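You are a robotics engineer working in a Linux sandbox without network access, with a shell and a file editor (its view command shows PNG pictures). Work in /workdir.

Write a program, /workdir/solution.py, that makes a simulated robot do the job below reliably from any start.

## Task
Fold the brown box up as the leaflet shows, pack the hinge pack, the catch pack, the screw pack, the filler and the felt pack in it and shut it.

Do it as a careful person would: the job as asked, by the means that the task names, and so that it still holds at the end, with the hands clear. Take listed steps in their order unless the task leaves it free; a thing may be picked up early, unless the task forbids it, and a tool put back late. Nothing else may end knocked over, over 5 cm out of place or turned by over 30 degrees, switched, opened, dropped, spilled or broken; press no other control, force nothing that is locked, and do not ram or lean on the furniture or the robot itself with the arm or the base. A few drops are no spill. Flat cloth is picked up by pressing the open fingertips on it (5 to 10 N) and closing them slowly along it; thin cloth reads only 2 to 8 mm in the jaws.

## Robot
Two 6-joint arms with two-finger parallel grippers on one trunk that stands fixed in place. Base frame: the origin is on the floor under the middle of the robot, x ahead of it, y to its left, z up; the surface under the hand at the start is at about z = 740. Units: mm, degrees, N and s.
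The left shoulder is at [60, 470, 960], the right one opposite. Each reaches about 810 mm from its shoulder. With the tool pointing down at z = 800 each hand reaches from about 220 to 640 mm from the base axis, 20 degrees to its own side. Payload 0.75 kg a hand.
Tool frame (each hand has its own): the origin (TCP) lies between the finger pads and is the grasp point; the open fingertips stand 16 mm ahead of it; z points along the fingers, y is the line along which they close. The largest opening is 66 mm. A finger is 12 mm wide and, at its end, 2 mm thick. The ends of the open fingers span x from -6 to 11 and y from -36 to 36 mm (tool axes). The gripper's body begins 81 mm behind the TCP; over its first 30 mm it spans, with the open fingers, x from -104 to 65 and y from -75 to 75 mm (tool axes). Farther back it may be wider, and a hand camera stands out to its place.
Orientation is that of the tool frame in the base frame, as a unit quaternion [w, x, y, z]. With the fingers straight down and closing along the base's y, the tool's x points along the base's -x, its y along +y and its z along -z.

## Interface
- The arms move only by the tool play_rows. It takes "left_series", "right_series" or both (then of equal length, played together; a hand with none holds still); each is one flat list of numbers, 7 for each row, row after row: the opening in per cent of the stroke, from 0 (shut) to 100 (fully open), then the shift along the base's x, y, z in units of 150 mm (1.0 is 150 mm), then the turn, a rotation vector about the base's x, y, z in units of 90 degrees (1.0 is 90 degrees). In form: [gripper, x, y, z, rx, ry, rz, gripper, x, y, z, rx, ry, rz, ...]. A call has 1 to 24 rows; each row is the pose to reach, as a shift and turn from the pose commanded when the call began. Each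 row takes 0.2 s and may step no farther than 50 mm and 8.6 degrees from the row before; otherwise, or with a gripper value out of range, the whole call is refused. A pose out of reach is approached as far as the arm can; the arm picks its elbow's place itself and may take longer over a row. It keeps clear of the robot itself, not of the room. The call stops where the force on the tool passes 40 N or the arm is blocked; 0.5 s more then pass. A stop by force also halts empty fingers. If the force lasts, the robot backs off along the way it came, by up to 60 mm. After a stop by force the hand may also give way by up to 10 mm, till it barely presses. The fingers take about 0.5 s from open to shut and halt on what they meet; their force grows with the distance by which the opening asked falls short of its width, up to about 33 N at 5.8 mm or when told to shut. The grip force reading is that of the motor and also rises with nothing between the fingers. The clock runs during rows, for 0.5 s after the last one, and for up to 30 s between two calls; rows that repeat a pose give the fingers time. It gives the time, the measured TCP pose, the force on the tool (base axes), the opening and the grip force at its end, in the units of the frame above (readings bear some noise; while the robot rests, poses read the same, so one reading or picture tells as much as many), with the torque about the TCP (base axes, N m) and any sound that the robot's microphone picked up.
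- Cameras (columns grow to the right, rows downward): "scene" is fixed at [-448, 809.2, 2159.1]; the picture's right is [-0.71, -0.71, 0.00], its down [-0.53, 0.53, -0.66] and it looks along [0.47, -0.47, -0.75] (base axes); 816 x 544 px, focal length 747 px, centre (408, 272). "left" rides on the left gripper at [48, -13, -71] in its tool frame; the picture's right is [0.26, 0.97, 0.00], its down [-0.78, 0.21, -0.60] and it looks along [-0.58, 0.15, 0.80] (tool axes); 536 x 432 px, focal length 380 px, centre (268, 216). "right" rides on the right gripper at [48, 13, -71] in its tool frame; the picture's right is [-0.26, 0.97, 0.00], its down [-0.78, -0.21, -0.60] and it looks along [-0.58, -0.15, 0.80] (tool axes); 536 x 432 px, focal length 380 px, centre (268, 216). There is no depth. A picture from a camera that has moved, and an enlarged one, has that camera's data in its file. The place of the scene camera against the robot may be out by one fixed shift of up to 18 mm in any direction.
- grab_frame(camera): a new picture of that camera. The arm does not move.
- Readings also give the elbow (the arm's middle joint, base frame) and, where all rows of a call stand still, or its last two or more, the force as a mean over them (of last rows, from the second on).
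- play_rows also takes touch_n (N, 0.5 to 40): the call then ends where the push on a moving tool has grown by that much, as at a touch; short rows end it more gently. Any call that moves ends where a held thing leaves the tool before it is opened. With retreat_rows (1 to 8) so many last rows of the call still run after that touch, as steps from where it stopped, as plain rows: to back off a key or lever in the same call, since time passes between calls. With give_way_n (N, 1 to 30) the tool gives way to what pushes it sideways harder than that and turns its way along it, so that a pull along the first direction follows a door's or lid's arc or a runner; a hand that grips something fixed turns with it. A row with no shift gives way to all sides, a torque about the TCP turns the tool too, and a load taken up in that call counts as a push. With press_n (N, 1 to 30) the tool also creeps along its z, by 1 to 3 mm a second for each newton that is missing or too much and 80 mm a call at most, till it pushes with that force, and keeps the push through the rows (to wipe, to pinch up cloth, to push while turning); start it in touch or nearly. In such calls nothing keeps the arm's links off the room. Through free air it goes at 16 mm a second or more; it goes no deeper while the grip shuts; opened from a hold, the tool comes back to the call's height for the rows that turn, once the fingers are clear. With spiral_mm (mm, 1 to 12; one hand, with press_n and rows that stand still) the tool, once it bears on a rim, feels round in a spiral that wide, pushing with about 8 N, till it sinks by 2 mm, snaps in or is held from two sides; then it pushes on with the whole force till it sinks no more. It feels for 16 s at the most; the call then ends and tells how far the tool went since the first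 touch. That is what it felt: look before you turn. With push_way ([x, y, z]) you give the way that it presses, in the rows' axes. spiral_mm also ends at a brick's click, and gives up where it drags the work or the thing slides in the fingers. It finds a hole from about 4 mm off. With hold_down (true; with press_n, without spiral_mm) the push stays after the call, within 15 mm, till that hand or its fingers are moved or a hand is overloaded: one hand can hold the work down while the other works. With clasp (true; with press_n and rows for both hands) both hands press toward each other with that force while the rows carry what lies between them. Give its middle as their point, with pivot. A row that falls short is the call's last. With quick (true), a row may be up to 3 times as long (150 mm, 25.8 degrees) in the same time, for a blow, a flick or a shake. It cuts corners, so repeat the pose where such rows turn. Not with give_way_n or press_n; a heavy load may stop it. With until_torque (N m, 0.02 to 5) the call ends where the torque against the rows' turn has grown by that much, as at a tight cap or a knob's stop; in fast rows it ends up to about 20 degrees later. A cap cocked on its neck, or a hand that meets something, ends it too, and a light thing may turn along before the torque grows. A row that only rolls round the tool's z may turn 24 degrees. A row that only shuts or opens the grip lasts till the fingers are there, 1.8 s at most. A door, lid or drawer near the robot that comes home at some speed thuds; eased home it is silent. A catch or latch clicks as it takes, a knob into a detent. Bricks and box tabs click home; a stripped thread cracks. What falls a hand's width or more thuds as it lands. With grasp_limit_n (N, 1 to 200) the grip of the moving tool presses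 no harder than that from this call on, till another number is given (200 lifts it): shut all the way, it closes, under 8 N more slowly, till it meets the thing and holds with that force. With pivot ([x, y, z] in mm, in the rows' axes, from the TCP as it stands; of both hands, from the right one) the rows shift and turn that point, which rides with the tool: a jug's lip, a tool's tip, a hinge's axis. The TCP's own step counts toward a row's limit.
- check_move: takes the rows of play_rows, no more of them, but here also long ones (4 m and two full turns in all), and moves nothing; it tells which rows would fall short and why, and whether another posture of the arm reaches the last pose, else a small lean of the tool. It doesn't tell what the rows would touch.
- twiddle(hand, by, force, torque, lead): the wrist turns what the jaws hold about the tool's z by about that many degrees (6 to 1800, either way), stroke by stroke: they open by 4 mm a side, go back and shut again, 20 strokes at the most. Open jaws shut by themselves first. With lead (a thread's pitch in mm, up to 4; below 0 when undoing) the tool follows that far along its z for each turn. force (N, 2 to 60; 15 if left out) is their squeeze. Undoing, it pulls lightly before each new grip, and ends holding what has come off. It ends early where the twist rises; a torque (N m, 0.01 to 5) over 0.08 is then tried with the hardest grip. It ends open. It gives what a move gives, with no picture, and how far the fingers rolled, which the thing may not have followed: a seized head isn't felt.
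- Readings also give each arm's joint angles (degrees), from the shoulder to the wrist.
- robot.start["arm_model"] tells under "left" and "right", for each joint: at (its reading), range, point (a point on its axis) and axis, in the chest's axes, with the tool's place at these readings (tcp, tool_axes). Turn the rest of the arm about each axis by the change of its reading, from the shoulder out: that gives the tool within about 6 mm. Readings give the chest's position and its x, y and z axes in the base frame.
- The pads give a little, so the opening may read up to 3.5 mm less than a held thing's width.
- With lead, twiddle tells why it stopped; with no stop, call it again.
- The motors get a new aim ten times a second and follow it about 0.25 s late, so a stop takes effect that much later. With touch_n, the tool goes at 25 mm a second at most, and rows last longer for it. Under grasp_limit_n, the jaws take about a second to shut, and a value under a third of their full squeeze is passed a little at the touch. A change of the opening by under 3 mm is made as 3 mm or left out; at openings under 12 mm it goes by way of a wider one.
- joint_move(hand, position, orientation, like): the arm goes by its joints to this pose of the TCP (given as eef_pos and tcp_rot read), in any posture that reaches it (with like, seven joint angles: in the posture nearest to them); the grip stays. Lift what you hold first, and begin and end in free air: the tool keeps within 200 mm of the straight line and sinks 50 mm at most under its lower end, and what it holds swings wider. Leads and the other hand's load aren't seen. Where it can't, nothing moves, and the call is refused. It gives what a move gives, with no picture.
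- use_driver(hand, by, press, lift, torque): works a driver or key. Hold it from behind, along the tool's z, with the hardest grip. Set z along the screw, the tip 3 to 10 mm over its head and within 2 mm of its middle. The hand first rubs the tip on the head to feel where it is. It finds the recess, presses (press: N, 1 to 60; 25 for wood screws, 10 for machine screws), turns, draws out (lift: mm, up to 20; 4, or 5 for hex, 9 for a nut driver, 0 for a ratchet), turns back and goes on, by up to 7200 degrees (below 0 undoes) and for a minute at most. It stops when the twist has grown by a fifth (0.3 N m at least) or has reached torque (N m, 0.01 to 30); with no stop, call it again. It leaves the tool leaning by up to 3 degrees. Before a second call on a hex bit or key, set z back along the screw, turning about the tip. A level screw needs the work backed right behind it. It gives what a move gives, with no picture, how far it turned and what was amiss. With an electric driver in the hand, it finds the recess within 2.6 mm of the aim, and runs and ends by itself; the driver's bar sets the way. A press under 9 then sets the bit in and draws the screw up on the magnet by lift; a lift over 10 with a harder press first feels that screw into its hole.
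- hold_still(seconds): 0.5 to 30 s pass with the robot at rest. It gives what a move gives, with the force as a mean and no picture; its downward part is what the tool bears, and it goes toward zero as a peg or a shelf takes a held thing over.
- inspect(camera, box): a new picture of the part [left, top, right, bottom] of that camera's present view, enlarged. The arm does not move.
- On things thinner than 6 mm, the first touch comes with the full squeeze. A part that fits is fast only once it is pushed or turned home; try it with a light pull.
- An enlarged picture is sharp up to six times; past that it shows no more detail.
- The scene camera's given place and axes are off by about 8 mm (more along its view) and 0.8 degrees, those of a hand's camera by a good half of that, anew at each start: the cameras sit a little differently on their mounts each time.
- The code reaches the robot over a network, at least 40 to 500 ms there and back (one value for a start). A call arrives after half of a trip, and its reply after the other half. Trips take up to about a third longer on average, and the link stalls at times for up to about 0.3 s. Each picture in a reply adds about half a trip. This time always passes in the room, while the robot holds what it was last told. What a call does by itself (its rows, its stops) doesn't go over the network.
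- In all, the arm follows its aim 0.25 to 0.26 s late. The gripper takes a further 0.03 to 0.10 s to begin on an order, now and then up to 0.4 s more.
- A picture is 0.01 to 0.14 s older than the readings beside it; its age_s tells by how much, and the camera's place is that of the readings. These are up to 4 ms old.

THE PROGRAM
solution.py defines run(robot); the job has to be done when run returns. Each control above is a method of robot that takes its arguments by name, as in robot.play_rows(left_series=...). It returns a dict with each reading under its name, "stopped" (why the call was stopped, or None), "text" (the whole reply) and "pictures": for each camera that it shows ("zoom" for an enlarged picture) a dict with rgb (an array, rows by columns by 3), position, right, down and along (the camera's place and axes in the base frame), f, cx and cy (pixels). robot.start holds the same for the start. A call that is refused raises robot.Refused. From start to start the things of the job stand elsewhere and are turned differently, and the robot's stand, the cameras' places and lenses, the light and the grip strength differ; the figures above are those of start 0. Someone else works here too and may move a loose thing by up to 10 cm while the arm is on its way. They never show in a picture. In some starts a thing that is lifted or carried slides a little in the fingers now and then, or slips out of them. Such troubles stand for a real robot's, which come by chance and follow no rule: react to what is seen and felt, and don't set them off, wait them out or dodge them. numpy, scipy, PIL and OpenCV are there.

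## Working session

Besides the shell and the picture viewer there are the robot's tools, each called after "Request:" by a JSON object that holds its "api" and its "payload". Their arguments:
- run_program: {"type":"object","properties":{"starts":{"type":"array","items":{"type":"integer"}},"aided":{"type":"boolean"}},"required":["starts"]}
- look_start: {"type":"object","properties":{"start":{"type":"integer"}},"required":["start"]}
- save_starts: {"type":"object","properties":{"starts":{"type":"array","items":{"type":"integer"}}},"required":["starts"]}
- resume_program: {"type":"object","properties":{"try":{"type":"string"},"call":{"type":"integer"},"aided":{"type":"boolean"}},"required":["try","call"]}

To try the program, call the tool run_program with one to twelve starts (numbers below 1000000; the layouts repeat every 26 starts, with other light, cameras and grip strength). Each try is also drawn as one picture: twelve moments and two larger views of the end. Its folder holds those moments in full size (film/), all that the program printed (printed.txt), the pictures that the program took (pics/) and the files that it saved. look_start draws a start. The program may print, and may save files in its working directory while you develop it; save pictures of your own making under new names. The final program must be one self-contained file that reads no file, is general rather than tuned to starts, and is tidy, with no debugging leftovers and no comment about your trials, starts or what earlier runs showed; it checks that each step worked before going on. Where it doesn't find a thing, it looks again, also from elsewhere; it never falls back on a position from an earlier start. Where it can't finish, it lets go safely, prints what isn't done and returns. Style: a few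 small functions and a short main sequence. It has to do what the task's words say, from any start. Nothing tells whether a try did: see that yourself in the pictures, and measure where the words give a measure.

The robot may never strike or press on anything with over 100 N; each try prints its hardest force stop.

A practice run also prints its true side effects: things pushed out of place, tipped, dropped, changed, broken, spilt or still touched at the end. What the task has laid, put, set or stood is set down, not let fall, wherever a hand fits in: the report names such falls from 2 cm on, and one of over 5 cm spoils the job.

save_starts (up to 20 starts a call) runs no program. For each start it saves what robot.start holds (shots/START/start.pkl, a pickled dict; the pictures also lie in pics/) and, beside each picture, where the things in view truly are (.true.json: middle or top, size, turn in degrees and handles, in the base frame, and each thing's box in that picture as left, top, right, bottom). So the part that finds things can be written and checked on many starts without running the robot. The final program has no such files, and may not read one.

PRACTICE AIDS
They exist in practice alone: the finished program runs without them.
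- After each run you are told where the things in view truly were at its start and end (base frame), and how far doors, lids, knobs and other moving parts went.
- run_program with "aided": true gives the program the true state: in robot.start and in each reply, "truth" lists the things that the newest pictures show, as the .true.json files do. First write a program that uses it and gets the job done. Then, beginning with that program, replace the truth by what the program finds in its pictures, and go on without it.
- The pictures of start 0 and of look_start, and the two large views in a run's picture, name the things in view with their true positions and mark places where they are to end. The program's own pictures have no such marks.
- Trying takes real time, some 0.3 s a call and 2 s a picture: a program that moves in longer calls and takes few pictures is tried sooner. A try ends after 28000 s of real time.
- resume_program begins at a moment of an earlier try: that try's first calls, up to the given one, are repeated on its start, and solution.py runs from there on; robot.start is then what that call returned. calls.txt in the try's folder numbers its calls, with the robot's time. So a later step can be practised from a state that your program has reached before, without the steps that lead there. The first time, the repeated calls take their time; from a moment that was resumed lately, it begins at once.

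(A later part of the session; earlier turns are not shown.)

```bash
cd /workdir/src && cat a_geo.py b_box.py dev.py c_cell.py
```

```text
"""Fold the brown box as its leaflet shows, pack five things in it and shut it.

Lengths are in mm, angles in degrees, forces in N. The box's frame has its origin on the table under the
middle of the base, y toward the front wall and z up. The work is done with the lid to the robot's right;
where it lies to the left, the whole robot is driven through a mirror.
"""
from collections import namedtuple
from contextlib import suppress
from itertools import product

import cv2
import numpy as np
from scipy.ndimage import map_coordinates
from scipy.optimize import least_squares
from scipy.spatial.transform import Rotation

TABLE = 740.0
UP = np.array([0.0, 0.0, 1.0])
SIDE = {"left": -1, "right": 1}
OTHER = {"left": "right", "right": "left"}


class Trouble(Exception):
    """A step could not be done."""


# ---------------------------------------------------------------- geometry

def unit(v):
    return np.asarray(v, float) / np.linalg.norm(v)


def cos_sin(angle):
    return np.cos(np.radians(angle)), np.sin(np.radians(angle))


def wrap(angle, period=360):
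    return (angle + period / 2) % period - period / 2


def spin(rotvec):
    return Rotation.from_rotvec(rotvec, degrees=True).as_matrix()


def rotvec(R):
    return Rotation.from_matrix(R).as_rotvec(degrees=True)


def from_quat(q):
    return Rotation.from_quat(np.roll(q, -1)).as_matrix()


def ry(angle):
    c, s = cos_sin(angle)
    return np.array([[c, 0, s], [0, 1, 0], [-s, 0, c]])


def rz(angle):
    c, s = cos_sin(angle)
    return np.array([[c, -s, 0], [s, c, 0], [0, 0, 1]])


def tool(heading, lean, roll=0):
    """Fingers that lean from straight down toward a heading; at roll 0 the camera is underneath."""
    return rz(heading) @ ry(180 - lean) @ rz(roll)


def between(a, b, share):
    """The pose that lies this share of the way from pose a to pose b."""
    return a[0] + (b[0] - a[0]) * share, spin(rotvec(b[1] @ a[1].T) * share) @ a[1]


def steps_between(a, b, length, angle):
    return max(np.linalg.norm(b[0] - a[0]) / length, np.linalg.norm(rotvec(b[1] @ a[1].T)) / angle, 1)


# ---------------------------------------------------------------- the arm's model

LIMITS = np.array([[-175, 175], [-104, 70], [25, 178], [-175, 175], [-105, 126], [-175, 175]], float)
STIFFNESS = np.array([300, 320, 420, 120, 120, 40.0])


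def shoulder(hand):
    return np.array([60.0, -470.0 * SIDE[hand], 960.0])


def links(hand, q):
    """Orientation of the upper arm, the forearm, the wrist and the tool."""
    s = SIDE[hand]
    upper = rz(s * q[0]) @ ry(q[1])
    fore = upper @ ry(q[2])
    wrist = fore @ rz(s * q[3]) @ ry(q[4])
    return upper, fore, wrist, wrist @ rz(s * q[5])


def forward(hand, q):
    upper, fore, _, R = links(hand, q)
    return shoulder(hand) + upper @ [60, 0, 300] + 300 * fore[:, 2] + 200 * R[:, 2], R


def inverse(hand, p, R, like):
    """Joint angles for a pose, in the wrist posture nearest to like; None where it is out of reach."""
    s, w = SIDE[hand], p - 200 * R[:, 2] - shoulder(hand)
    d, upper = np.linalg.norm(w), np.hypot(60, 300)
    if d > upper + 299:
        return None
    heading = np.degrees(np.arctan2(w[1], w[0]))
    lean = np.degrees(np.arccos(w[2] / d) - np.arccos((upper ** 2 + d ** 2 - 9e4) / (2 * upper * d)))
    bend = 180 - np.degrees(np.arccos((upper ** 2 + 9e4 - d ** 2) / (600 * upper)))
    M, options = (rz(heading) @ ry(lean + bend)).T @ R, []
    for k in (1, -1):
        wrist = np.degrees([s * np.arctan2(k * M[1, 2], k * M[0, 2]), k * np.arccos(np.clip(M[2, 2], -1, 1)),
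                            s * np.arctan2(k * M[2, 1], -k * M[2, 0])])
        q = np.r_[s * heading, lean - 11.31, bend + 11.31, wrist]
        if (q >= LIMITS[:, 0]).all() and (q <= LIMITS[:, 1]).all():
            options.append(q)
    return min(options, key=lambda q: np.abs(q - like).sum(), default=None)


def joint_axes(hand, q):
    """Each joint's axis, and a point on it as seen from the shoulder."""
    s, (upper, fore, wrist, _) = SIDE[hand], links(hand, q)
    elbow = upper @ [60, 0, 300]
    axes = np.array([s * UP, upper[:, 1], upper[:, 1], s * fore[:, 2], wrist[:, 1], s * wrist[:, 2]])
    return axes, np.array([0 * elbow, 0 * elbow, elbow] + 3 * [elbow + 300 * fore[:, 2]])


def torques(hand, q, point, force):
    """Joint torques (N m) from a force at a point that is given from the shoulder."""
    axes, origins = joint_axes(hand, q)
    return (np.cross(point - origins, force) * axes).sum(1) / 1000


def sag_and_play(hand, q):
    """How far each joint sinks under the arm's weight, and how far its friction holds it back."""
    origins = joint_axes(hand, q)[1]
    elbow, wrist = origins[2], origins[3]
    load = (torques(hand, q, 0.6 * elbow, -7.85 * UP) * [0, 1, 0, 0, 0, 0]
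            + torques(hand, q, 0.4 * elbow + 0.6 * wrist, -8.83 * UP) * [0, 1, 1, 0, 0, 0]
            + torques(hand, q, wrist + links(hand, q)[3] @ [-8, 0, 75], -9.32 * UP))
    return (load * [0, 0.1875, 0.137, 0.48, 0.48, 0] - [0, 0.2, 0.1, 0, 0, 0],
            np.abs(load) * [0, 0.0725, 0.055, 0, 0, 0] + [0.2, 0.6, 0.3, 0.3, 0.28, 0.25])
# ---------------------------------------------------------------- the box's model

Panel = namedtuple("Panel", "parent crease outward outline")


def both_halves(half):
    return half + [(-x, y) for x, y in half[::-1]]


def make_panels():
    """The blank's panels, each with a point of its crease and its flat outline, counter-clockwise."""
    panels = {
        "base": Panel(None, None, None, both_halves([(101.5, -101.5), (101.5, 101.5)])),
        "front": Panel("base", (0, 101.5), (0, 1), both_halves([(103, 101.5), (103, 154.7)])),
        "top": Panel("front", (0, 154.7), (0, 1), both_halves([(99.5, 154.7), (99.5, 161.2)])),
        "inner": Panel("top", (0, 161.2), (0, 1), both_halves([(99.5, 161.2), (96.5, 212.5)])),
        "back": Panel("base", (0, -101.5), (0, -1), both_halves([(101.5, -154.6), (101.5, -101.5)])),
        "lid": Panel("back", (0, -154.6), (0, -1), both_halves([(97.5, -347.8), (97.5, -154.6)])),
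        "flap": Panel("lid", (0, -347.8), (0, -1), both_halves([(80, -393), (92, -347.8)])),
    }
    side = [(101.5, -100), (155, -100), (155, 100), (101.5, 100)]
    ear = [(104.5, 98.2), (153.3, 98.2), (153.3, 139), (143.5, 158.5), (104.5, 158.5)]
    wing = [(97, -342), (142, -324.5), (142, -211), (134, -194), (125, -180), (115, -169), (105, -163.5), (97, -162)]
    for s in (1, -1):
        flip = lambda outline, t=1: [(s * x, t * y) for x, y in outline][::s * t]
        panels["side", s] = Panel("base", (101.5 * s, 0), (s, 0), flip(side))
        panels["wing", s] = Panel("lid", (97 * s, -267), (s, 0), flip(wing))
        for t in (1, -1):
            panels["ear", s, t] = Panel(("side", s), (129 * s, 98.2 * t), (0, t), flip(ear, t))
    return panels


PANELS = make_panels()


def limb(name):
    """The wall by which a panel hangs on the base."""
    return name if PANELS[name].parent in ("base", None) else limb(PANELS[name].parent)


def panel_frame(name, angles):
    """The turn and shift that take a panel from the flat blank's mid-plane to its place in the box's frame."""
    parent, crease, outward, _ = PANELS[name]
    if parent is None:
        return np.eye(3), 1.5 * UP
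    R, shift = panel_frame(parent, angles)
    fold, point = spin(angles.get(name, 0) * np.cross([*outward, 0], UP)), np.array([*crease, 0])
    return R @ fold, shift + R @ (point - fold @ point)


def outside(name, x, y, angles, clear=0.0):
    """A point on a panel's outer face, or clear of it, and the direction that pushes that face in."""
    R, shift = panel_frame(name, angles)
    return R @ [x, y, -1.5 - clear] + shift, R[:, 2]


def box_solids(angles):
    """The corners of every panel."""
    for name, panel in PANELS.items():
        R, shift = panel_frame(name, angles)
        yield np.array([(x, y, z) for x, y in panel.outline for z in (-1.5, 1.5)]) @ R.T + shift


Pack = namedtuple("Pack", "size colour spot")
PACKS = {
    "hinge pack": Pack((78, 46, 20), (-0.46, 0.41, 0.14), (44, 41, 0)),
    "catch pack": Pack((70, 44, 20), (0.9, -0.05, 0.5), (52, 38, 90)),
    "screw pack": Pack((60, 40, 20), (0.2, -1.1, 0.5), (-48, 45, 0)),
    "filler": Pack((50, 50, 20), (-0.33, -0.15, 0.16), (-4, 46, 0)),
    "felt pack": Pack((56, 36, 18), (-0.5, -0.25, 0.24), (-56, 12, 90)),
}


def pack_solid(name, x, y, yaw):
    """The corners of a pack on the table. Of the round filler, whose side mirrors the table, only the top counts."""
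    corners = np.array(list(product((-0.5, 0.5), (-0.5, 0.5), (0, 1))))
    if name == "filler":
        corners = np.c_[np.transpose(cos_sin(np.arange(0, 360, 18))) / 2, np.ones(20)]
    return corners * PACKS[name].size @ rz(yaw).T + (x, y, TABLE)
import pickle  #dev
np.set_printoptions(suppress=True, precision=1, linewidth=200)  #dev
FAKE = None; RESUME = (); FITS = []  #dev
NAMES = {'front wall': 'front', 'wall top': 'top', 'inner wall': 'inner', 'back wall': 'back', 'lid': 'lid', 'lid flap': 'flap', **{f'{w} side': ('side', s) for w, s in (('left', 1), ('right', -1))}, **{f'{w} lid wing': ('wing', s) for w, s in (('left', 1), ('right', -1))}, **{f'{w} {e} ear': ('ear', s, t) for w, s in (('left', 1), ('right', -1)) for e, t in (('front', 1), ('back', -1))}}  #dev
def log(*a):
    with open('log.txt', 'a') as f: print(*a, file=f)
def odd(r):
    o = [l for l in r['text'].split('\n') if not l.startswith(('stops so', 'clock', 'left_', 'right_', 'chest', 'left joints', 'right joints'))]
    if o or r['stopped']: log('ODD', r['clock'], o)
REC = None
def things(cell): return {t['name']: t for t in REC and REC.truth or []}
def short(k): return k if isinstance(k, str) else k[0] + ''.join('+-'[v < 0] for v in k[1:])
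def state(cell):
    T = things(cell); b = T.get('brown box', {})
    return f"{b.get('centre', [0, 0])[:2]} {b.get('yaw')} t{b.get('tilt')} " + ' '.join(f"{short(NAMES[n[10:]])}={t['now']:.0f}" for n, t in T.items() if abs(t.get('now', 0)) > .5)
def say(cell, hand, tag='', tip=(4, 0, 16), truth=True):
    A = cell.arms[hand]; p, R = A.pose(cell.reading); B = rz(cell.yaw)
    log(REC.i, tag, hand[0], 'tip', cell.where(hand, tip), 'err', (p + R @ tip - A.aim.p - A.aim.R @ tip) @ B, 'F', (np.array(cell.reading[hand + '_ft_force']) @ B).round(), 'op', cell.reading[hand + '_opening'], cell.reading[hand + '_finger_force'], state(cell) if truth else '')
def seen(cell, u):
    log(REC.i, 'LOOK', round(cell.reading['clock']), round(u, 2), cell.centre[:2], round(cell.yaw, 1), ' '.join(f'{short(k)}={a:.0f}' for k, a in cell.angles.items() if abs(a) > 4), '| true', state(cell))
def seen_pack(cell, name):
    t = things(cell).get(name, {}); log(REC.i, 'pack', name, cell.packs[name], t.get('centre'), t.get('yaw'), t.get('tilt'))
def zoom(cell, p, size=150):
    if FAKE or isinstance(cell.robot, Mirror): return
    c = cell.robot.grab_frame(camera='scene')['pictures']['scene'] if not hasattr(cell, 'sc') else cell.sc
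    cell.sc = c; d = cell.place(p) - c['position']; z = d @ c['along']; x = c['cx'] + c['f'] * (d @ c['right']) / z; y = c['cy'] + c['f'] * (d @ c['down']) / z; w = size * c['f'] / z
    cell.robot.inspect(camera='scene', box=[int(v) for v in (max(0, x - 1.5 * w), max(0, y - w), min(816, x + 1.5 * w), min(544, y + w))])
class Rec:
    """Records every call; answers the first n calls from an earlier record when resuming."""
    def __init__(s, robot, old=None, n=0):
        global REC; REC = s
        s.robot = robot; s.Refused = robot.Refused; s.start = robot.start; s.old = []; s.i = 0; s.out = open('rec.pkl', 'wb')
        if old and not FAKE:
            with open(f'/workdir/runs/{old}/rec.pkl', 'rb') as f: s.start = pickle.load(f); s.old = [pickle.load(f) for _ in range(n)]
        s.truth = s.start.get('truth'); pickle.dump(s.start, s.out)
    def __getattr__(s, name):
        def call(**kw):
            if s.i < len(s.old):
                n, k, r = s.old[s.i]
                if n != name or repr(k)[:2000] != repr(kw)[:2000]: log('REPLAY DIFFERS', s.i + 1, n, name)
                if s.i == len(s.old) - 1: log('RESUMED')
            else:
                try: r = getattr(s.robot, name)(**kw)
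                except s.Refused as e: r = str(e)
            s.i += 1; pickle.dump((name, kw, r), s.out); s.out.flush()
            if isinstance(r, str): raise s.Refused(r)
            s.truth = r.get('truth') or s.truth
            return r
        return call
# ---------------------------------------------------------------- moving the arms

Way = namedtuple("Way", "p R gap force", defaults=(None, None, None, None))
TIP = (4, 0, 16)


class Arm:
    """One arm: its calibration, and the orders that bring its soft joints to a pose and make them push."""

    def __init__(self, hand, reading):
        self.hand, self.offset, self.shift, self.lens = hand, np.zeros(6), np.zeros(3), np.zeros(6)
        self.trim, self.drift = np.zeros((2, 6)), np.zeros(6)
        self.take_over(reading)

    def take_over(self, reading):
        """Go on from where the arm is, as at the start or after a stop."""
        self.q, self.sent = self.joints(reading), self.read_pose(reading)
        gap = 0 if reading[self.hand + "_finger_force"] > 2 else min(reading[self.hand + "_opening"], 66)
        self.aim = Way(*self.pose(reading), gap, np.zeros(3))

    def read_pose(self, reading):
        return np.array(reading[self.hand + "_eef_pos"]), from_quat(reading[self.hand + "_tcp_rot"])

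    def joints(self, reading):
        return np.delete(reading[self.hand + "_joint angles"], 2) + self.offset

    def pose(self, reading):
        q, (p, R) = self.joints(reading), self.read_pose(reading)
        (p0, R0), (p1, R1) = forward(self.hand, q - self.offset), forward(self.hand, q)
        return p + p1 - p0 + self.shift, R1 @ R0.T @ R

    def order(self, way):
        """The pose to command for a way-point, and its joint angles."""
        q = inverse(self.hand, way.p - self.shift, way.R, self.q)
        if q is None:
            raise Trouble(f"the {self.hand} hand cannot reach {way.p.round()}")
        self.drift, self.q, self.aim = np.clip(self.drift + (q - self.q) / 0.06, -1, 1), q, way
        sag, play = sag_and_play(self.hand, q)
        push = np.degrees(torques(self.hand, q, way.p + way.R @ TIP - shoulder(self.hand), way.force) / STIFFNESS)
        trim = (self.trim[0] * (1 - self.drift) + self.trim[1] * (1 + self.drift)) / 2
        told = q - self.offset - sag + play * self.drift + push + trim
        p, R = forward(self.hand, told)
        return p + [-0.3, -0.3 * SIDE[self.hand], 0.5], R, told

    def learn(self, before, reading):
        """After a move through free air, trim each joint's order for the way that it went."""
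        now = self.joints(reading)
        went, short = (now - before) * self.drift, (self.q - now) * self.drift
        for j in np.flatnonzero((np.abs(self.drift) == 1) & (went > -0.05) & ((went > 0.1) | (short > 0))):
            k = int(self.drift[j] > 0)
            self.trim[k, j] = np.clip(self.trim[k, j] + self.q[j] - now[j], -1, 1)

    def rows(self, ways, step):
        """Way-points in full, cut into short steps; what a way-point leaves out stays as it was."""
        rows = [self.aim]
        for way in ways:
            a = rows[-1]
            b = Way(*(old if new is None else np.asarray(new, float) for new, old in zip(way, a)))
            n = int(np.ceil(max(steps_between(a, b, step, 5.5), np.linalg.norm(b.force - a.force) / 4)))
            rows += [Way(*between(a, b, i / n), b.gap, a.force + (b.force - a.force) * i / n) for i in range(1, n + 1)]
        return rows[1:]


class Mirror:
    """The robot as seen in a mirror that swaps left and right."""

    def __init__(self, robot, reading):
        self.robot, self.Refused, self.start = robot, robot.Refused, self.reflect(reading)

    def __getattr__(self, tool_name):
        return lambda **arguments: self.reflect(getattr(self.robot, tool_name)(**self.reflect(arguments)))

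    def reflect(self, values):
        reflected = {}
        for key, value in values.items():
            if isinstance(value, dict):
                value = self.reflect(value)
            elif key in ("hand", "camera"):
                value = OTHER[value]
            elif key.endswith("series"):
                value = (np.reshape(value, (-1, 7)) * (1, 1, -1, 1, -1, 1, -1)).ravel().tolist()
            elif key.endswith(("tcp_rot", "orientation")):
                value = np.multiply(value, (1, -1, 1, -1)).tolist()
            elif key.endswith(("eef_pos", "ft_force", "position")) or "rgb" in values and key in ("right", "down", "along"):
                value = np.multiply(value, (1, -1, 1)).tolist()
            hand, *rest = key.partition("_")
            reflected[key if "rgb" in values else "".join([OTHER.get(hand, hand), *rest])] = value
        return reflected


class Cell:
    """The robot's two arms, and the box and the packs as they were last seen."""

    def __init__(self, robot):
        self.robot, self.reading, self.heard = robot, robot.start, ""
        self.arms = {hand: Arm(hand, robot.start) for hand in SIDE}
        self.centre, self.yaw, self.angles, self.packs = np.array([400, 0, TABLE]), 0.0, {}, {}

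    def place(self, point):
        return self.centre + rz(self.yaw) @ point

    def at(self, point, R, tip=TIP, gap=None, force=None):
        """The way-point that puts a point of the tool at a point of the box's frame."""
        B = rz(self.yaw)
        return Way(self.place(point) - B @ R @ tip, B @ R, gap, None if force is None else B @ force)

    def where(self, hand, tip=TIP):
        p, R = self.arms[hand].pose(self.reading)
        return (p + R @ tip - self.centre) @ rz(self.yaw)

    def move(self, step=24, free=False, limit=None, **ways):
        """Play way-points for one hand or both."""
        rows = {hand: self.arms[hand].rows(ways[hand], step) for hand in ways}
        count = max(map(len, rows.values()))
        if FAKE: FAKE.check(self, rows)  #dev
        before = {hand: arm.joints(self.reading) for hand, arm in self.arms.items()}
        series, last = [], {hand: arm.sent for hand, arm in self.arms.items()}
        for i in range(count):
            goal = {hand: arm.order(rows[hand][min(i, len(rows[hand]) - 1)])[:2] if hand in rows else arm.sent
                    for hand, arm in self.arms.items()}
            n = int(np.ceil(max(steps_between(last[hand], goal[hand], 49, 8.5) for hand in SIDE)))
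            series += [{hand: (*between(last[hand], goal[hand], k / n), self.arms[hand].aim.gap) for hand in SIDE}
                       for k in range(1, n + 1)]
            last = goal
        for part in np.array_split(series, np.ceil(len(series) / 24)):
            self.play(part, {"grasp_limit_n": limit} if limit else {})
        for hand in ways if free else ():
            self.arms[hand].learn(before[hand], self.reading)

    def play(self, series, options):
        for hand, arm in self.arms.items():
            numbers = [(gap / 0.66, *(p - arm.sent[0]) / 150, *rotvec(R @ arm.sent[1].T) / 90)
                       for p, R, gap in (row[hand] for row in series)]
            options = {**options, hand + "_series": np.ravel(numbers).tolist()}
            arm.sent = series[-1][hand][:2]
        self.note(self.robot.play_rows(**options))

    def note(self, reading):
        self.reading = reading
        self.heard += "".join(line for line in reading["text"].splitlines() if line.startswith("heard"))
        odd(reading)  #dev
        if reading["stopped"]:
            raise Trouble(reading["stopped"])
        if "out of reach" in reading["text"]:
            raise Trouble("a hand could not get where it was sent")

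    def jump(self, hand, way):
        """Go by the joints, which also makes the commanded pose known exactly."""
        arm = self.arms[hand]
        arm.q = np.r_[arm.q[:3], 0, 70, 0]
        p, R, told = arm.order(Way(way.p, way.R, arm.aim.gap, np.zeros(3)))
        arm.sent = p, R
        self.note(self.robot.joint_move(hand=hand, position=p.tolist(), like=np.insert(told, 2, 0).tolist(),
                                        orientation=np.roll(Rotation.from_matrix(R).as_quat(), 1).tolist()))

    def settle(self, *hands, within=0.8):
        """Nudge hands in free air until they are where they were sent."""
        for _ in range(3):
            off = [self.arms[hand] for hand in hands]
            off = [arm for arm in off if np.linalg.norm(arm.aim.p - arm.pose(self.reading)[0]) > within]
            if not off:
                return
            for arm in off:
                error = arm.q - arm.joints(self.reading)
                arm.drift = np.sign(error) * (np.abs(error) > [0.04, 0.04, 0.06, 0.15, 0.1, 0.3])
            self.move(free=True, **{arm.hand: [Way()] for arm in off})

    def insist(self, hands, axes, most):
        """Push hands harder and harder, along these axes, while they are held back from where they were sent."""
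        for _ in range(6):
            short = {hand: (self.arms[hand].aim.p - self.arms[hand].pose(self.reading)[0]) * axes for hand in hands}
            if max(map(np.linalg.norm, short.values())) < 2:
                return
            self.move(**{hand: [Way(force=np.clip(self.arms[hand].aim.force + 0.6 * short[hand], -most, most))] * 2
                         for hand in hands})
            for hand in hands: say(self, hand, 'insist')  #dev

    def against(self, hand, ways, step=24):
        """Move one hand while the other, which holds the work down, pushes back as hard as it pushes."""
        rows, down = self.arms[hand].rows(ways, step), self.arms[OTHER[hand]].aim.force[2]
        self.move(45, **{hand: rows, OTHER[hand]: [Way(force=(*-0.7 * row.force[:2], down)) for row in rows]})

    def swing(self, hand, q):
        """Go to a posture in a straight line of the joints."""
        self.move(**{hand: [Way(*forward(hand, step)) for step in np.linspace(self.arms[hand].q, q, 9)[1:]]})

    def wait(self, seconds):
        self.note(self.robot.hold_still(seconds=seconds))

    def rise(self, height, *hands):
        """Stop pushing, then go straight up."""
        self.move(**{hand: [Way(force=(0, 0, 0)), Way(self.arms[hand].aim.p + height * UP)] for hand in hands})
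```

```bash
cd /workdir/src && cat d_see.py e_moves.py
```

```text
# ---------------------------------------------------------------- seeing

FINGER = np.array([(x, y, z) for xs, ys, z in (((-4, 12), (30, 38), 18), ((-29, 32), (33, 60), -45)) for x in xs for y in ys])


def grow(mask, pixels):
    return cv2.dilate(mask.astype(np.uint8), cv2.getStructuringElement(cv2.MORPH_ELLIPSE, (2 * pixels + 1,) * 2)) > 0


def shrink(mask, pixels):
    return ~grow(~mask, pixels)


class View:
    """A hand camera's picture, white-balanced on the blue table and sorted by colour."""

    def __init__(self, arm, reading, picture):
        self.arm, self.q = arm, arm.joints(reading) - arm.offset
        self.f, self.middle = picture["f"], np.array([picture["cx"], picture["cy"]]) - 0.5
        self.shape = picture["rgb"].shape[:2]
        p, R = forward(arm.hand, self.q)
        self.mount = (picture["position"] - p) @ R, R.T @ np.transpose([picture[k] for k in ("right", "down", "along")])
        self.place()
        p, R = arm.pose(reading)
        free = self.cover([p + (FINGER * (1, s, 1)) @ R.T for s in (1, -1)]) == 0
        free[[0, -1]] = free[:, [0, -1]] = False
        rgb = cv2.GaussianBlur(picture["rgb"].astype(np.float32), (0, 0), 0.8) + 4
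        red, blue, bright = np.log(rgb[..., 0] / rgb[..., 1]), np.log(rgb[..., 2] / rgb[..., 1]), rgb.max(2)
        table = free & (blue - red > 0.2) & (bright > 70)
        if table.sum() > 3000:
            red, blue = red - np.median(red[table]) - 0.21, blue - np.median(blue[table]) + 0.21
            bright = bright / np.median(bright[table]) * 140
        self.red, self.blue, self.bright, self.free = red, blue, bright, free
        self.table, self.card = self.like(-0.22, 0.22, 0.17, 50), shrink(self.like(0.2, -0.33, 0.2, 50), 1)
        self.outline = grow(self.card, 1) & grow(self.table, 12)
        other = free & (bright > 35) & ~self.like(0.2, -0.33, 0.2, 0)
        self.evidence = cv2.GaussianBlur(np.float32(grow(self.card, 1)) - np.maximum(self.table, np.float32(0.6) * other), (0, 0), 1)

    def like(self, red, blue, within, bright):
        """Where the colour, as the logarithms of red and blue over green, is near this one."""
        return self.free & (np.hypot(self.red - red, self.blue - blue) < within) & (self.bright > bright)

    def place(self):
        """Work out from the arm's calibration where the camera truly was."""
        arm = self.arm
        p, R = forward(arm.hand, self.q + arm.offset)
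        self.eye, self.axes = p + arm.shift + R @ (self.mount[0] + arm.lens[:3]), R @ spin(arm.lens[3:]) @ self.mount[1]

    def on_plane(self, pixels, height):
        rays = np.c_[(pixels - self.middle) / self.f, np.ones(len(pixels))] @ self.axes.T
        return self.eye + rays * (TABLE + height - self.eye[2]) / np.minimum(rays[:, 2:], -0.01)

    def hull(self, corners):
        """The outline of a convex solid, in sixteenths of a pixel."""
        seen = (corners - self.eye) @ self.axes
        return cv2.convexHull(np.int32(16 * (self.middle + self.f * seen[:, :2] / np.maximum(seen[:, 2:], 10))))

    def cover(self, solids):
        """The pixels that some convex solids, given by their corners, would hide."""
        mask = np.zeros(self.shape, np.uint8)
        for corners in solids:
            cv2.fillConvexPoly(mask, self.hull(corners), 1, shift=4)
        return mask

    def borders(self):
        """Points, finer than pixels, where card meets table."""
        near, level, points = grow(self.card, 4) & grow(shrink(self.table, 1), 4), self.red - self.blue - BORDER, []
        for step in ((0, 1), (1, 0)):
            after = np.roll(level, np.negative(step), (0, 1))
            found = np.nonzero((near & (level * after < 0))[:-1, :-1])
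            points += [(np.transpose(found) + np.outer(level[found] / (level - after)[found], step))[:, ::-1]]
        return np.vstack(points)


BORDER = 0.12


def picture(cell, hand):
    cell.wait(0.5)
    return View(cell.arms[hand], cell.reading, cell.robot.grab_frame(camera=hand)["pictures"][hand])


def lookout(hand, x=400, y=330, height=310, heading=90, lean=-5):
    """An open hand high over its own side of the table."""
    return Way(np.array([x, -SIDE[hand] * y, TABLE + height]), tool(SIDE[hand] * heading, lean), 66, np.zeros(3))


def blank_distance():
    """A function that tells how far points of the box's frame lie outside the flat blank."""
    inside = np.zeros((4000, 2400), np.uint8)
    for panel in PANELS.values():
        cv2.fillConvexPoly(inside, np.int32(np.add(panel.outline, (300, 600)) * 64), 1, shift=4)
    inside = shrink(grow(inside, 8), 8).astype(np.uint8)
    field = (cv2.distanceTransform(1 - inside, cv2.DIST_L2, 5) - cv2.distanceTransform(inside, cv2.DIST_L2, 5)) / 4
    field = cv2.GaussianBlur(field, (0, 0), 1.5).astype(float) + 0.12
    return lambda points: map_coordinates(field, (4 * (points[:, 1::-1] + (600, 300))).T, order=1, mode="nearest")


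def fit_arms(cell, views):
    """Fit the joints' offsets and the cameras' places so that all views agree on the flat blank; tell if they do."""
    distance, borders = blank_distance(), [view.borders()[::6] for view in views]
    spread = np.array(2 * [1.5, 1, 1, 3, 2, 3, 6, 6, 4, 3, 3, 5, 0.5, 0.5, 0.5] + [200, 200, 200])

    def seen(x, height):
        x = x * spread
        for arm, part in zip(cell.arms.values(), (x[:15], x[15:30])):
            arm.offset, arm.shift, arm.lens = part[:6], part[6:9], part[9:]
        cell.centre, cell.yaw = np.array([400 + x[30], x[31], TABLE]), x[32]
        for view in views:
            view.place()
        return (np.vstack([v.on_plane(pixels, height) for v, pixels in zip(views, borders)]) - cell.centre) @ rz(cell.yaw)

    def refine(x):
        for scale in np.geomspace(30, 0.8, 20):
            low, high = seen(x, 0), seen(x, 3)
            misfit = np.minimum(distance(low), distance(high))
            points = np.where((misfit < distance(low))[:, None], high, low)
            slope = np.transpose([distance(points + step) - distance(points - step) for step in 0.5 * np.eye(3)])
            J = np.array([((seen(x + 1e-4 * step, 3) - high) * slope).sum(1) for step in np.eye(33)]) / 1e-4
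            weighted = J * 0.1 / (1 + (misfit / scale) ** 2) ** 2 / max(scale / 2, 1) ** 2
            x = x - np.linalg.solve(weighted @ J.T + np.eye(33), weighted @ misfit + x)
        return np.mean(np.abs(np.minimum(distance(seen(x, 0)), distance(seen(x, 3)))) < 1.5)

    rough = seen(np.zeros(33), 3)[::8]
    guesses = [min((np.abs(distance((rough - (x, y, 0)) @ rz(yaw))).clip(0, 30).sum(), x, y, yaw)
                   for x, y in product(range(-100, 201, 20), range(-260, 261, 20))) for yaw in range(-180, 180, 10)]
    return any(refine(np.r_[np.zeros(30), guess[1:]] / spread) > 0.6 for guess in sorted(guesses)[:8])


TOUR = [(44, 25, 73, 10, 53, -20), (44, 31, 84, 13, 37, 21), (12, 7, 147, 103, 33, -8), (8, -1, 117, 51, 45, 142),
        (12, 5, 113, 34, 60, 40), (51, 44, 60, -19, 100, 97), (66, 43, 58, -37, 106, -11), (56, 2, 137, -74, 37, -18),
        (51, 39, 76, -42, 86, -103), (43, 44, 66, -32, 102, -45)]


def survey(cell):
    """Look at the flat blank from many postures of each arm, to find it and to calibrate the arms on it."""
    for hand in SIDE:
        cell.jump(hand, lookout(hand))
    for turn in (0, 6, -6):
        views = []
        for hand in SIDE:
            for q in TOUR:
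                cell.swing(hand, np.add(q, (turn, 0, 0, 0, 0, 0)))
                views.append(picture(cell, hand))
            cell.move(**{hand: [lookout(hand)]})
        if fit_arms(cell, views):
            for arm in cell.arms.values(): log('cal', arm.offset, arm.shift, arm.lens)  #dev
            return
    raise Trouble("the flat blank is not to be seen")


def climb(score, x, steps):
    """Improve x by steps along each axis, which grow finer; give the best score and x."""
    best, steps = (score(x), tuple(x)), np.diag(np.array(steps, float))
    while steps[0, 0] > 0.2:
        better = max((score(best[1] + step), tuple(best[1] + step)) for step in [*steps, *-steps])
        best, steps = (better, steps) if better[0] > best[0] else (best, steps / 2)
    return best


def fit_box(cell, views, creases):
    """Fit the box's place and these creases' angles to the views; give the share of its outline that is left unexplained."""
    def covers(solids, pose):
        solids = [corners @ rz(pose[2]).T + (*pose[:2], TABLE) for corners in solids]
        return [(view, view.cover(solids)) for view in views]

    def score(solids, pose):
        return sum(cv2.mean(view.evidence * cover)[0] * cover.size for view, cover in covers(solids, pose))

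    def fit(first_step):
        pose, angles = (*cell.centre[:2], cell.yaw), dict(cell.angles)
        for step, span in ((first_step, 190), (4, 8), (1, 0)):
            solids = list(box_solids(angles))
            best, pose = climb(lambda pose: score(solids, pose), pose, (step, step, step / 4))
            for name in creases:
                options = angles.get(name, 0) + np.arange(-span, span + 1, 10 if span > 8 else 2)
                angles[name] = max(options[(options > -50) & (options < 150)], key=lambda a: score(box_solids({**angles, name: a}), pose)
                                   - 60 * np.tanh(abs(a - cell.angles.get(name, 0)) / 15))
        return best, pose, angles

    _, pose, cell.angles = max(fit(0), fit(32), key=lambda result: result[0])
    cell.centre, cell.yaw = np.array([*pose[:2], TABLE]), pose[2]
    wrong = sum(np.where(cover, view.table, view.outline).sum() for view, cover in covers(box_solids(cell.angles), pose))
    return wrong / sum(view.outline.sum() for view in views)


def withdraw(cell, **where):
    """Both hands go up and back to their lookouts."""
    raised = {hand: Way(np.r_[arm.aim.p[:2], max(arm.aim.p[2], TABLE + 130)]) for hand, arm in cell.arms.items()}
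    cell.move(45, **{hand: [raised[hand], lookout(hand, **where)] for hand in SIDE})


def look(cell, expected):
    """See where the box is and how the limbs that were worked on stand; what is hidden is taken to be as expected."""
    centre, yaw, angles = cell.centre, cell.yaw, {**cell.angles, **expected}
    creases = [name for name in PANELS if limb(name) in map(limb, expected)]
    for where in ({}, {"y": 260, "lean": -15}, {"x": 330, "y": 300, "heading": 60, "lean": -10}):
        withdraw(cell, **where)
        cell.centre, cell.yaw, cell.angles = centre, yaw, dict(angles)
        unexplained = fit_box(cell, [picture(cell, hand) for hand in SIDE], creases)
        seen(cell, unexplained)  #dev
        if unexplained < 0.3:
            return
    raise Trouble("the box is not to be made out")


def fit_pack(view, name):
    """How well a pack's shape and colours fit into a view at best, from 0 to 1, and its x, y and yaw there."""
    own, white = view.like(*PACKS[name].colour, 35), view.like(0, -0.05, 0.17, 60)
    body = shrink(grow(own | white, 4), 4)
    ground = (view.table | grow(view.card, 1)) & ~body
    evidence = cv2.GaussianBlur(np.float32(body) - ground, (0, 0), 1)
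    score = lambda pose: (evidence * view.cover([pack_solid(name, *pose)])).sum()
    labels = grow(shrink(white & (view.bright > 120), 2), 10)
    _, _, stats, middles = cv2.connectedComponentsWithStats(np.uint8(grow(own & labels, 2)))
    best = 0, (0, 0, 0)
    for k in np.argsort(-stats[1:, cv2.CC_STAT_AREA])[:6] + 1:
        seed = view.on_plane(middles[[k]], 18)[0]
        if np.linalg.norm(seed - view.eye) < 650:
            pose = max(climb(score, (*seed[:2], yaw), (8, 8, 20)) for yaw in (0, 60, 120))[1]
            solid = pack_solid(name, *pose)
            inside, area = view.free & (view.cover([solid]) > 0), cv2.contourArea(view.hull(solid)) / 256
            around = grow(inside, int(np.sqrt(area) / 8) + 1) & view.free & ~inside
            if own[inside].sum() > 0.03 * area and white[inside].sum() > 0.15 * area:
                fit = (inside & ~ground).sum() / (max(area, inside.sum()) + (around & ~ground).sum())
                best = max(best, (fit, pose))
    return best


def spot_packs(view):
    """The packs that a view shows; where two fit in one place, the better counts."""
    fits = {name: fit_pack(view, name) for name in PACKS}
    return {name: np.array(pose) for name, (fit, pose) in fits.items() if fit > 0.81 and not any(
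        rival > fit and np.hypot(*np.subtract(pose, place)[:2]) < 25 for rival, place in fits.values())}
# ---------------------------------------------------------------- ways of handling card

def lowest(R, y=0):
    """The corner of a fingertip that meets the table first."""
    return (10 if R[2, 0] < -0.08 else -2 if R[2, 0] > 0.08 else 4, y, 16)


def hold(cell, hand, x, y, R, force, over=110):
    """Press the card on the table with shut fingers."""
    at = lambda z, **more: cell.at((x, y, z), R, lowest(R), **more)
    cell.move(free=True, **{hand: [at(over, gap=0), at(14)]})
    cell.settle(hand, within=2)
    cell.move(8, **{hand: [at(3), at(3, force=-force * UP)]})
    say(cell, hand, 'hold', lowest(R))  #dev


class Edge:
    """A crease, the free edge beyond it, and an open hand whose outer finger works on that edge."""

    def __init__(self, cell, hand, name, spot, reach, R):
        self.cell, self.hand, self.name, self.reach, self.R = cell, hand, name, reach, R
        self.outward = np.array([*PANELS[name].outward, 0.0])
        self.crease = np.array([*np.where(self.outward[:2], PANELS[name].crease, spot), 1.5])
        self.outer, self.gap = np.sign(R[:, 1] @ self.outward), 66

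    def tip(self):
        return lowest(self.R, self.outer * self.gap / 2)

    def at(self, angle, scoop=6, radius=0, drop=0, push=0, lift=0):
        """The outer fingertip at the edge, pushing along the card and lifting across it."""
        c, s = cos_sin(angle)
        along, across = c * self.outward + s * UP, c * UP - s * self.outward
        point = self.crease + (self.reach + radius) * along - 1.2 * across - drop * UP
        R = spin(scoop * np.cross(UP, self.outward)) @ self.R
        return self.cell.at(point, R, self.tip(), self.gap, lift * across - push * along)

    def angle(self):
        """Where the fingertip is, seen from the crease."""
        tip = self.cell.where(self.hand, self.tip()) - self.crease
        return np.degrees(np.arctan2(tip[2], tip @ self.outward))

    def move(self, ways, step=24):
        self.cell.against(self.hand, ways, step)
        say(self.cell, self.hand, str(self.name), self.tip())  #dev

    def come_down(self, scoop, height):
        self.cell.move(free=True, **{self.hand: [self.at(0, scoop, 8, -height), self.at(0, scoop, 8, -10)]})
        self.cell.settle(self.hand)

    def pry(self, lift, path):
        """Raise the edge off the table by the pad's friction, along a path of (angle, scoop, radius, push)."""
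        _, scoop, _, push = path[0]
        self.move([self.at(0, scoop, 6, -2), self.at(0, scoop, 6, 2, lift=-1), self.at(0, scoop, 0, 2, 2, -1),
                   self.at(0, scoop, 0, 2, push, -1), self.at(0, scoop, 0, 1, push)], 4)
        self.move([self.at(a, k, radius, push=push, lift=lift * min(1, a / 10)) for a, k, radius, push in path], 4)

    def drop(self, angle, scoop):
        """Let a raised edge spring back, and draw the finger away from it."""
        self.move([self.at(0.7 * angle, scoop, push=3, lift=1), self.at(0.5 * angle, scoop, 11)], 6)

    def bend_over(self, top, force, seconds):
        """From under the raised edge push the panel over to top, let its crease set there, and ease it back."""
        self.move([self.at(0, 6, 10, -25), self.at(0, 6, 8, -6)], 12)
        self.move([self.at(a, drop=13, push=push, lift=lift) for a, push, lift in
                   ((22, 0, 0), (24, 4, 2), (32, 4, 4), (45, 3, 4), (60, 1, 4))], 6)
        self.gap = 30
        self.move([self.at(60, drop=13, lift=3)] * 2, 8)
        self.move([self.at(a, radius=-8, lift=np.interp(a, (top - 25, top), (4, force)))
                   for a in np.linspace(75, top, 7)], 8)
        for _ in range(seconds // 2):
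            force = np.clip(force + 0.7 * (top - self.angle()), 3, 18)
            self.move([self.at(top, radius=-8, lift=force)] * 6)
        self.move([self.at(a - 4, radius=-6) for a in np.linspace(top - 6, 0.45 * top, 6)], 10)
        self.cell.rise(55, self.hand)


def crease_up(cell, edge):
    """Pry a short panel up, so that it stays clear of the table. A small first lift lets the pad bite deeper."""
    edge.come_down(6, 90)
    for angles in ((5, 10), (5, 10, 15, 20, 27, 35, 43, 50)) if cell.angles.get(edge.name, 0) < 25 else ():
        edge.pry(5, [(a, 6, 0, np.interp(a, (20, 27, 50), (22, 20, 8))) for a in angles])
        edge.drop(angles[-1], 6)


def check_grip(cell, hand, low, high, what):
    if FAKE: return  #dev
    if not low < cell.reading[hand + "_opening"] < high:
        raise Trouble(f"{what} is not between the fingers")


def on_front(cell, z=25, tilt=0, **more):
    """The left hand astride the rolled front wall, with the tray tilted forward about that wall's foot."""
    T, foot = spin([-tilt, 0, 0]), np.array([0, 103, 0])
    return cell.at(foot + T @ (0, -5, z), T @ tool(0, 0), **more)


def pinch_front(cell):
    cell.move(free=True, left=[on_front(cell, 110, gap=40), on_front(cell, 65)])
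    cell.settle("left", within=1.5)
    cell.move(12, free=True, left=[on_front(cell)])
    cell.move(left=[Way(gap=0)] * 3)
    say(cell, 'left', 'pinched')  #dev
    check_grip(cell, "left", 5, 13, "the front wall")


def shifting(cell, x, y):
    """Move the box's frame, step by step, until it stands square at this place."""
    start, goal = (cell.centre, rz(cell.yaw)), (np.array([x, y, TABLE]), np.eye(3))
    for share in (0.25, 0.5, 0.75, 1):
        cell.centre, B = between(start, goal, share)
        cell.yaw = rotvec(B)[2]
        yield


def drag(cell, x, y):
    """Pull the formed tray by its front wall until it stands square at this place."""
    pinch_front(cell)
    cell.move(10, left=[on_front(cell) for _ in shifting(cell, x, y)])
    say(cell, 'left', 'dragged')  #dev
    release(cell, "left")


def release(cell, hand, gap=40, height=85):
    cell.move(**{hand: [Way(force=(0, 0, 0))]})
    cell.move(**{hand: [Way(gap=gap)] * 3})
    cell.rise(height, hand)
```

```bash
cd /workdir/src && cat f_tray.py g_lid.py
```

```text
# ---------------------------------------------------------------- steps 2 to 5: the tray

def slide(cell, x, y):
    """Press on the flat blank with both hands and push it until it lies square at this place."""
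    spots = {"left": (60, tool(-85, 32)), "right": (-230, tool(90, 28))}

    def both(height, **more):
        return {hand: cell.at((0, spot, height), R, lowest(R), **more) for hand, (spot, R) in spots.items()}

    cell.move(free=True, **{hand: [both(110, gap=0)[hand], both(12)[hand]] for hand in SIDE})
    first = both(3, force=-13 * UP)
    cell.move(8, **{hand: [way._replace(force=None), way] for hand, way in first.items()})
    path = [both(3) for _ in shifting(cell, x, y)]
    force = {hand: 4 * unit(path[-1][hand].p - first[hand].p) - 13 * UP for hand in SIDE}
    cell.move(12, **{hand: [ways[hand]._replace(force=force[hand]) for ways in path] for hand in SIDE})
    for hand in SIDE: say(cell, hand, 'slid')  #dev
    cell.insist(SIDE, (1, 1, 0), 13)
    cell.rise(110, *SIDE)


def fold_side(cell, s):
    hand, t = ("left", 1) if s < 0 else ("right", -1)
    R, holder = (tool(-90, 28), tool(80, 42)) if s < 0 else (tool(90, 42), tool(-85, 42))
    edge = Edge(cell, hand, ("side", s), 25 if s < 0 else -50, 53.5, R)
    spot = (20, 0) if s < 0 else (-5, -20)
    cell.move(**{hand: [edge.at(0, 6, 8, -120)], OTHER[hand]: [cell.at((*spot, 130), holder)]})
    hold(cell, OTHER[hand], *spot, holder, 30)
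    crease_up(cell, edge)
    cell.rise(10, OTHER[hand])
    hold(cell, OTHER[hand], -20 * s, -40 * t, holder, 25, 20)
    edge.crease[1] = 45 * t
    edge.bend_over(150, 11, 14)
    cell.rise(110, OTHER[hand])


def on_side(s, height, y, inward=0, angle=85):
    """A point on a side wall that stands almost upright."""
    R, shift = panel_frame(("side", s), {("side", s): angle})
    return R @ [s * (101.5 + height), y, inward] + shift


def fold_ear(cell, s, t):
    """One hand pinches the side wall while the other's shut fingers sweep its ear round."""
    hand = "left" if t > 0 else "right"
    other, holder = OTHER[hand], spin([0, 5 * s, 0]) @ tool(90 * t, 41)

    def sweep(angle, radius=42, height=36):
        c, n = cos_sin(angle)
        y, inward = 98.2 + radius * c + 1.5 * n + 6 * np.clip(4 * n, -1, 1), radius * n - 1.5 * c - 9 * np.clip(4 * c, -1, 1)
        return cell.at(on_side(s, height, t * y, inward), tool(-90 * t, 28), gap=0)

    cell.move(free=True, **{other: [cell.at(on_side(s, 90, -50 * t), holder, gap=33)], hand: [sweep(-45, 56, 90)]})
    cell.move(15, free=True, **{other: [cell.at(on_side(s, 34, -20 * t), holder)], hand: [sweep(-45, 56)]})
    cell.settle(*SIDE, within=1.5)
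    cell.move(**{other: [Way(gap=0)] * 3 + [Way(force=-8 * UP)]})
    say(cell, other, 'pinched')  #dev
    check_grip(cell, other, 0.5, 6, "the side wall")
    cell.move(8, **{hand: [sweep(a, np.interp(a, (-30, 15, 45), (54, 46, 42))) for a in np.linspace(-30, 154, 13)]})
    cell.wait(8)
    say(cell, hand, 'held')  #dev
    cell.move(10, **{hand: [sweep(a) for a in (130, 110, 90, 72)]})
    cell.move(**{other: [cell.at(on_side(s, 34, -20 * t, 0, 90), tool(90 * t, 41), force=(0, 0, 0))] * 2})
    cell.move(**{other: [Way(gap=33)] * 2})
    cell.rise(60, *SIDE)


def tilted(angle):
    """Fingers that close along y and lean toward +y."""
    return spin([angle, 0, 0]) @ tool(0, 0)


def pry_front(cell):
    edge = Edge(cell, "left", "front", 0, 111, tool(0, 0))
    cell.move(left=[edge.at(0, 10, 8, -110)], right=[cell.at((0, -45, 120), tool(80, 35))])
    hold(cell, "right", 0, -45, tool(80, 35), 25)
    edge.come_down(10, 90)
    edge.pry(3.5, [(2, 10, 0, 22), (4.5, 12, 0, 20), (8, 18, 0, 16)])
    edge.drop(8, 25)
    edge.pry(3.5, [(2, 28, 0, 15), (4.5, 30, 0, 11), (10, 33, -1, 7), (16, 38, -2, 5), (24, 44, -4, 3), (33, 48, -7, 1),
                   (45, 50, -12, 0), (60, 50, -18, 0), (75, 45, -20, 0)])
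    edge.move([edge.at(a, 45, radius) for a, radius in ((60, -20), (45, -18), (30, -10), (15, 12))], 12)


def roll_front(cell):
    """Stand the front wall up and roll its inner wall over the ears, till the left hand pinches both walls."""
    def push_up(angle):
        point, inward = outside("inner", 0, 188, {"front": angle}, 1)
        return cell.at(point, tilted(-42), gap=0, force=2.5 * inward)

    def push_over(angle):
        """The leading fingertip on the inner wall, and the other finger clear of the front wall's top."""
        lean = np.interp(angle, (15, 60, 90, 120), (42, 25, 15, 0))
        gap = np.interp(angle, (10, 30, 60, 90), (0, 22, 54, 46))
        spot = np.interp(angle, (30, 90, 150), (188, 195, 208))
        top, (c, s) = min(90, 0.75 * angle), cos_sin(angle)
        point = outside("inner", 0, spot, {"front": 90, "top": top, "inner": angle - top})[0]
        return cell.at(point, tilted(-lean), (4, -gap / 2 - 1, 16), gap, (0, -max(7 * c, 0) - 3 * (angle < 100), -7 * s))

    cell.move(8, left=[cell.at(point, tilted(-42), gap=0) for point in ((0, 226, 22), (0, 222, 8), (0, 200, 7))])
    say(cell, 'left', 'under')  #dev
    cell.against("left", [push_up(a) for a in np.linspace(12, 90, 8)], 12)
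    say(cell, 'left', 'front')  #dev
    for angles in np.arange(5, 151, 5).reshape(-1, 5):
        cell.against("left", [push_over(a) for a in angles], 8)
        say(cell, 'left', f'roll {angles[-1]}')  #dev
    for height, gap in ((10, 44), (8, 36), (7, 36)):
        cell.move(left=[Way(gap=gap)] * 2)
        cell.against("left", [on_front(cell, height, force=(0, 0, -3))], 6)
        cell.insist(["left"], UP, 16)
        cell.move(left=[Way(force=(0, 0, 0))])
        say(cell, 'left', 'low')  #dev
        cell.move(left=[Way(gap=0)] * 6)
        say(cell, 'left', 'closed')  #dev
        if cell.reading["left_opening"] < 11:
            break
    cell.move(limit=13, left=[Way()] * 3)
    say(cell, 'left', 'eased')  #dev
    check_grip(cell, "left", 7, 11, "the rolled wall")


def press_tabs(cell):
    """Press the roll down beside the left hand's pinch, and squeeze, so that the tabs click into their slots."""
    at = lambda x, y, z, **more: cell.at((x, y, z), tool(22, 45, -90), **more)
    cell.rise(110, "right")
    cell.move(right=[at(-84, -20, 120)])
    cell.move(free=True, right=[at(-89, 80, 100), at(-74, 97, 68)])
    cell.settle("right")
    cell.move(4, right=[at(-74, 97, 58, force=-3 * UP), Way(force=-42 * UP), Way()], left=[Way(force=(0, 0, 0))])
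    say(cell, 'right', 'pressed')  #dev
    for gap in (0, 20, 0):
        cell.move(limit=200, left=[Way(gap=gap)] * 4)
        say(cell, 'left', 'squeezed')  #dev
    cell.move(4, right=[Way(force=(0, 0, 0)), at(-78, 97, 68)])
    cell.move(right=[Way(gap=14)] * 3 + [at(-105, 85, 95), at(-80, -60, 130)])
    release(cell, "left")


def fold_front(cell):
    cell.heard = ""
    pry_front(cell)
    roll_front(cell)
    press_tabs(cell)
    log('heard', cell.heard)  #dev
# ---------------------------------------------------------------- steps 6 to 8: the lid

def behind(angle, radius):
    """A point at this angle above the table and this distance from the back wall's crease."""
    c, s = cos_sin(angle)
    return np.array([0, -101.5 - radius * c, 1.5 + radius * s])


def raise_lid(cell):
    """Step 6: stand the back wall and the lid up, then lay them back to work on the lid's wings and flap."""
    def carry(angle, pull=0, gap=0, radius=282):
        force = pull * (behind(angle, 1) - behind(angle, 0))
        return cell.at(behind(angle, radius), tilted(np.clip(80 - angle, 8, 62)), (4, 0, 0), gap, force)

    pinch_front(cell)
    cell.move(8, left=[on_front(cell, tilt=9)], right=[carry(25, gap=66, radius=350), carry(11, gap=66, radius=335)])
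    say(cell, 'left', 'tilted')  #dev
    cell.move(10, free=True, right=[carry(11, gap=66, radius=280), carry(14, gap=66, radius=280)])
    cell.move(right=[Way(gap=0)] * 3)
    say(cell, 'right', 'flap')  #dev
    check_grip(cell, "right", 0.5, 8, "the lid's flap")
    release(cell, "left")
    hold(cell, "left", 0, -25, tool(-90, 42), 22)
    for a, pull in ((17, 5), (17, 10), (22, 10), (28, 10), (35, 10), (45, 8), (55, 8), (70, 6), (80, 6), (90, 6)):
        cell.against("right", [carry(a, pull)], 15)
        say(cell, 'right', f'up {a}')  #dev
    for a in (70, 55, 40, 25, 15, 12):
        cell.against("right", [carry(a, 6)], 20)
        say(cell, 'right', f'down {a}')  #dev
    cell.against("right", [carry(12)])
    cell.move(right=[Way(gap=50)] * 3)
    cell.move(12, right=[carry(15, gap=50), carry(18, gap=50, radius=335)])
    say(cell, 'right', 'laid')  #dev
    cell.rise(70, "right")
    cell.move(right=[cell.at((0, -330, 190), tool(0, 0))])
    hold(cell, "right", 0, -190, tool(0, 0), 6, 130)
    cell.wait(8)
    say(cell, 'right', 'flat')  #dev
    cell.rise(120, "right")
    say(cell, 'right', 'rest')  #dev
    cell.rise(100, "left")


def fold_wing(cell, s):
    edge = Edge(cell, "right", ("wing", s), -262, 45, tool(90, 28 if s < 0 else 42))
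    cell.move(right=[edge.at(0, 6, 8, -120)], left=[cell.at((0, -150, 130), tool(-90, 42))])
    hold(cell, "left", -25 * s, -235, tool(-90, 42), 28, 130)
    crease_up(cell, edge)
    edge.bend_over(160, 6, 12)
    cell.rise(120, "left")


def fold_flap(cell):
    edge = Edge(cell, "right", "flap", -15, 45.2, tool(0, 25))
    cell.move(right=[edge.at(0, 6, 8, -120)], left=[cell.at((0, -150, 130), tool(-90, 42))])
    hold(cell, "left", 5, -255, tool(-90, 45), 28, 130)
    crease_up(cell, edge)
    edge.bend_over(105, 5, 4)
    cell.rise(120, "left")


def shut(cell):
    """Step 8: swing the lid over, bend its flap in behind the front wall, and press it home."""
    L = tilted(-55)

    def under(angle, radius, lean=60):
        return cell.at(behind(angle, radius), tilted(lean), gap=0)

    def astride(angle, push=0, back=89):
        """The upper fingertip on the lid, the lower one behind the back wall."""
        point = outside("lid", 0, -211, {"back": back, "lid": angle})[0]
        lean = min(np.degrees(np.arccos((point[1] + 105) / 66)), 62)
        return cell.at(point, tilted(lean), (4, 34, 16), 66, (0, push, 0))

    def corner(lid, lean, gap=45, down=0, push=0, back=43):
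        """The left hand astride the flap's crease: one fingertip on the lid, the other in front of the flap."""
        point = outside("lid", 0, back - 347.8, {"back": 89, "lid": lid})[0]
        return cell.at(point, tilted(-lean), (4, -gap / 2 - 1, 16), gap, (0, -push, -down))

    pinch_front(cell)
    cell.move(right=[under(35, 330, 55)])
    cell.move(right=[under(20, 350, 60), under(7.5, 310, 63)])
    cell.move(8, left=[on_front(cell, tilt=10)])
    say(cell, 'left', 'tilted')  #dev
    cell.move(10, right=[under(9.5, 230, 63)])
    say(cell, 'right', 'under')  #dev
    cell.move(10, right=[under(20, 230, 72)])
    say(cell, 'right', 'under')  #dev
    cell.move(8, left=[on_front(cell)])
    release(cell, "left", 30, 52)
    cell.move(12, left=[cell.at((0, 130, 75), L), cell.at((0, 118, 46), L, gap=0), cell.at((0, 104, 46), L)])
    say(cell, 'left', 'backstop')  #dev
    for way in (under(20, 230, 72), under(35, 228, 72), under(50, 222, 72), under(65, 210, 70), under(72, 165, 65), under(72, 112, 62)):
        cell.move(12, right=[way])
        say(cell, 'right', 'stroke')  #dev
    for way in (astride(0, back=72), astride(0, back=72), astride(0, back=85), astride(15), astride(30)):
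        cell.move(6, right=[way])
        say(cell, 'right', 'astride')  #dev
    for a in (40, 50, 58, 65):
        cell.move(6, right=[astride(a, 3)])
        say(cell, 'right', f'astride {a}')  #dev
    cell.move(12, free=True, left=[cell.at((0, 150, 46), L), cell.at((0, 150, 180), tilted(-25), gap=45), corner(48, 0, back=12)])
    say(cell, 'left', 'over', (4, -23.5, 16))  #dev
    cell.move(6, left=[corner(66, 0, down=1, back=30)])
    say(cell, 'left', 'on lid', (4, -23.5, 16))  #dev
    for lid, lean, back, push in ((67, 5, 35, 3), (68, 8, 40, 5), (69, 11, 45, 7), (75, 16, 45, 7), (82, 22, 44, 7)):
        cell.move(4, left=[corner(lid, lean, 45, 2, push, back)], right=[astride(65, push)])
        say(cell, 'left', f'flap {lid}', (4, -23.5, 16))  #dev
    zoom(cell, (0, 0, 60), 170)  #dev
    cell.move(6, left=[corner(82, 12, 45, 2), corner(82, 5, 66, 2), corner(82, 5, 66, 2)], right=[astride(65, 1)])
    say(cell, 'left', 'let go', (4, -34, 16))  #dev
    cell.move(5, left=[corner(91, 5, 66, 5)])
    cell.wait(10)
    say(cell, 'left', 'home', (4, -34, 16))  #dev
    cell.move(8, right=[Way(force=(0, 0, 0)), cell.at((0, -110, 100), tilted(30))])
    cell.rise(60, "left")
    say(cell, 'left', 'off')  #dev
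    cell.rise(100, "left", "right")
```

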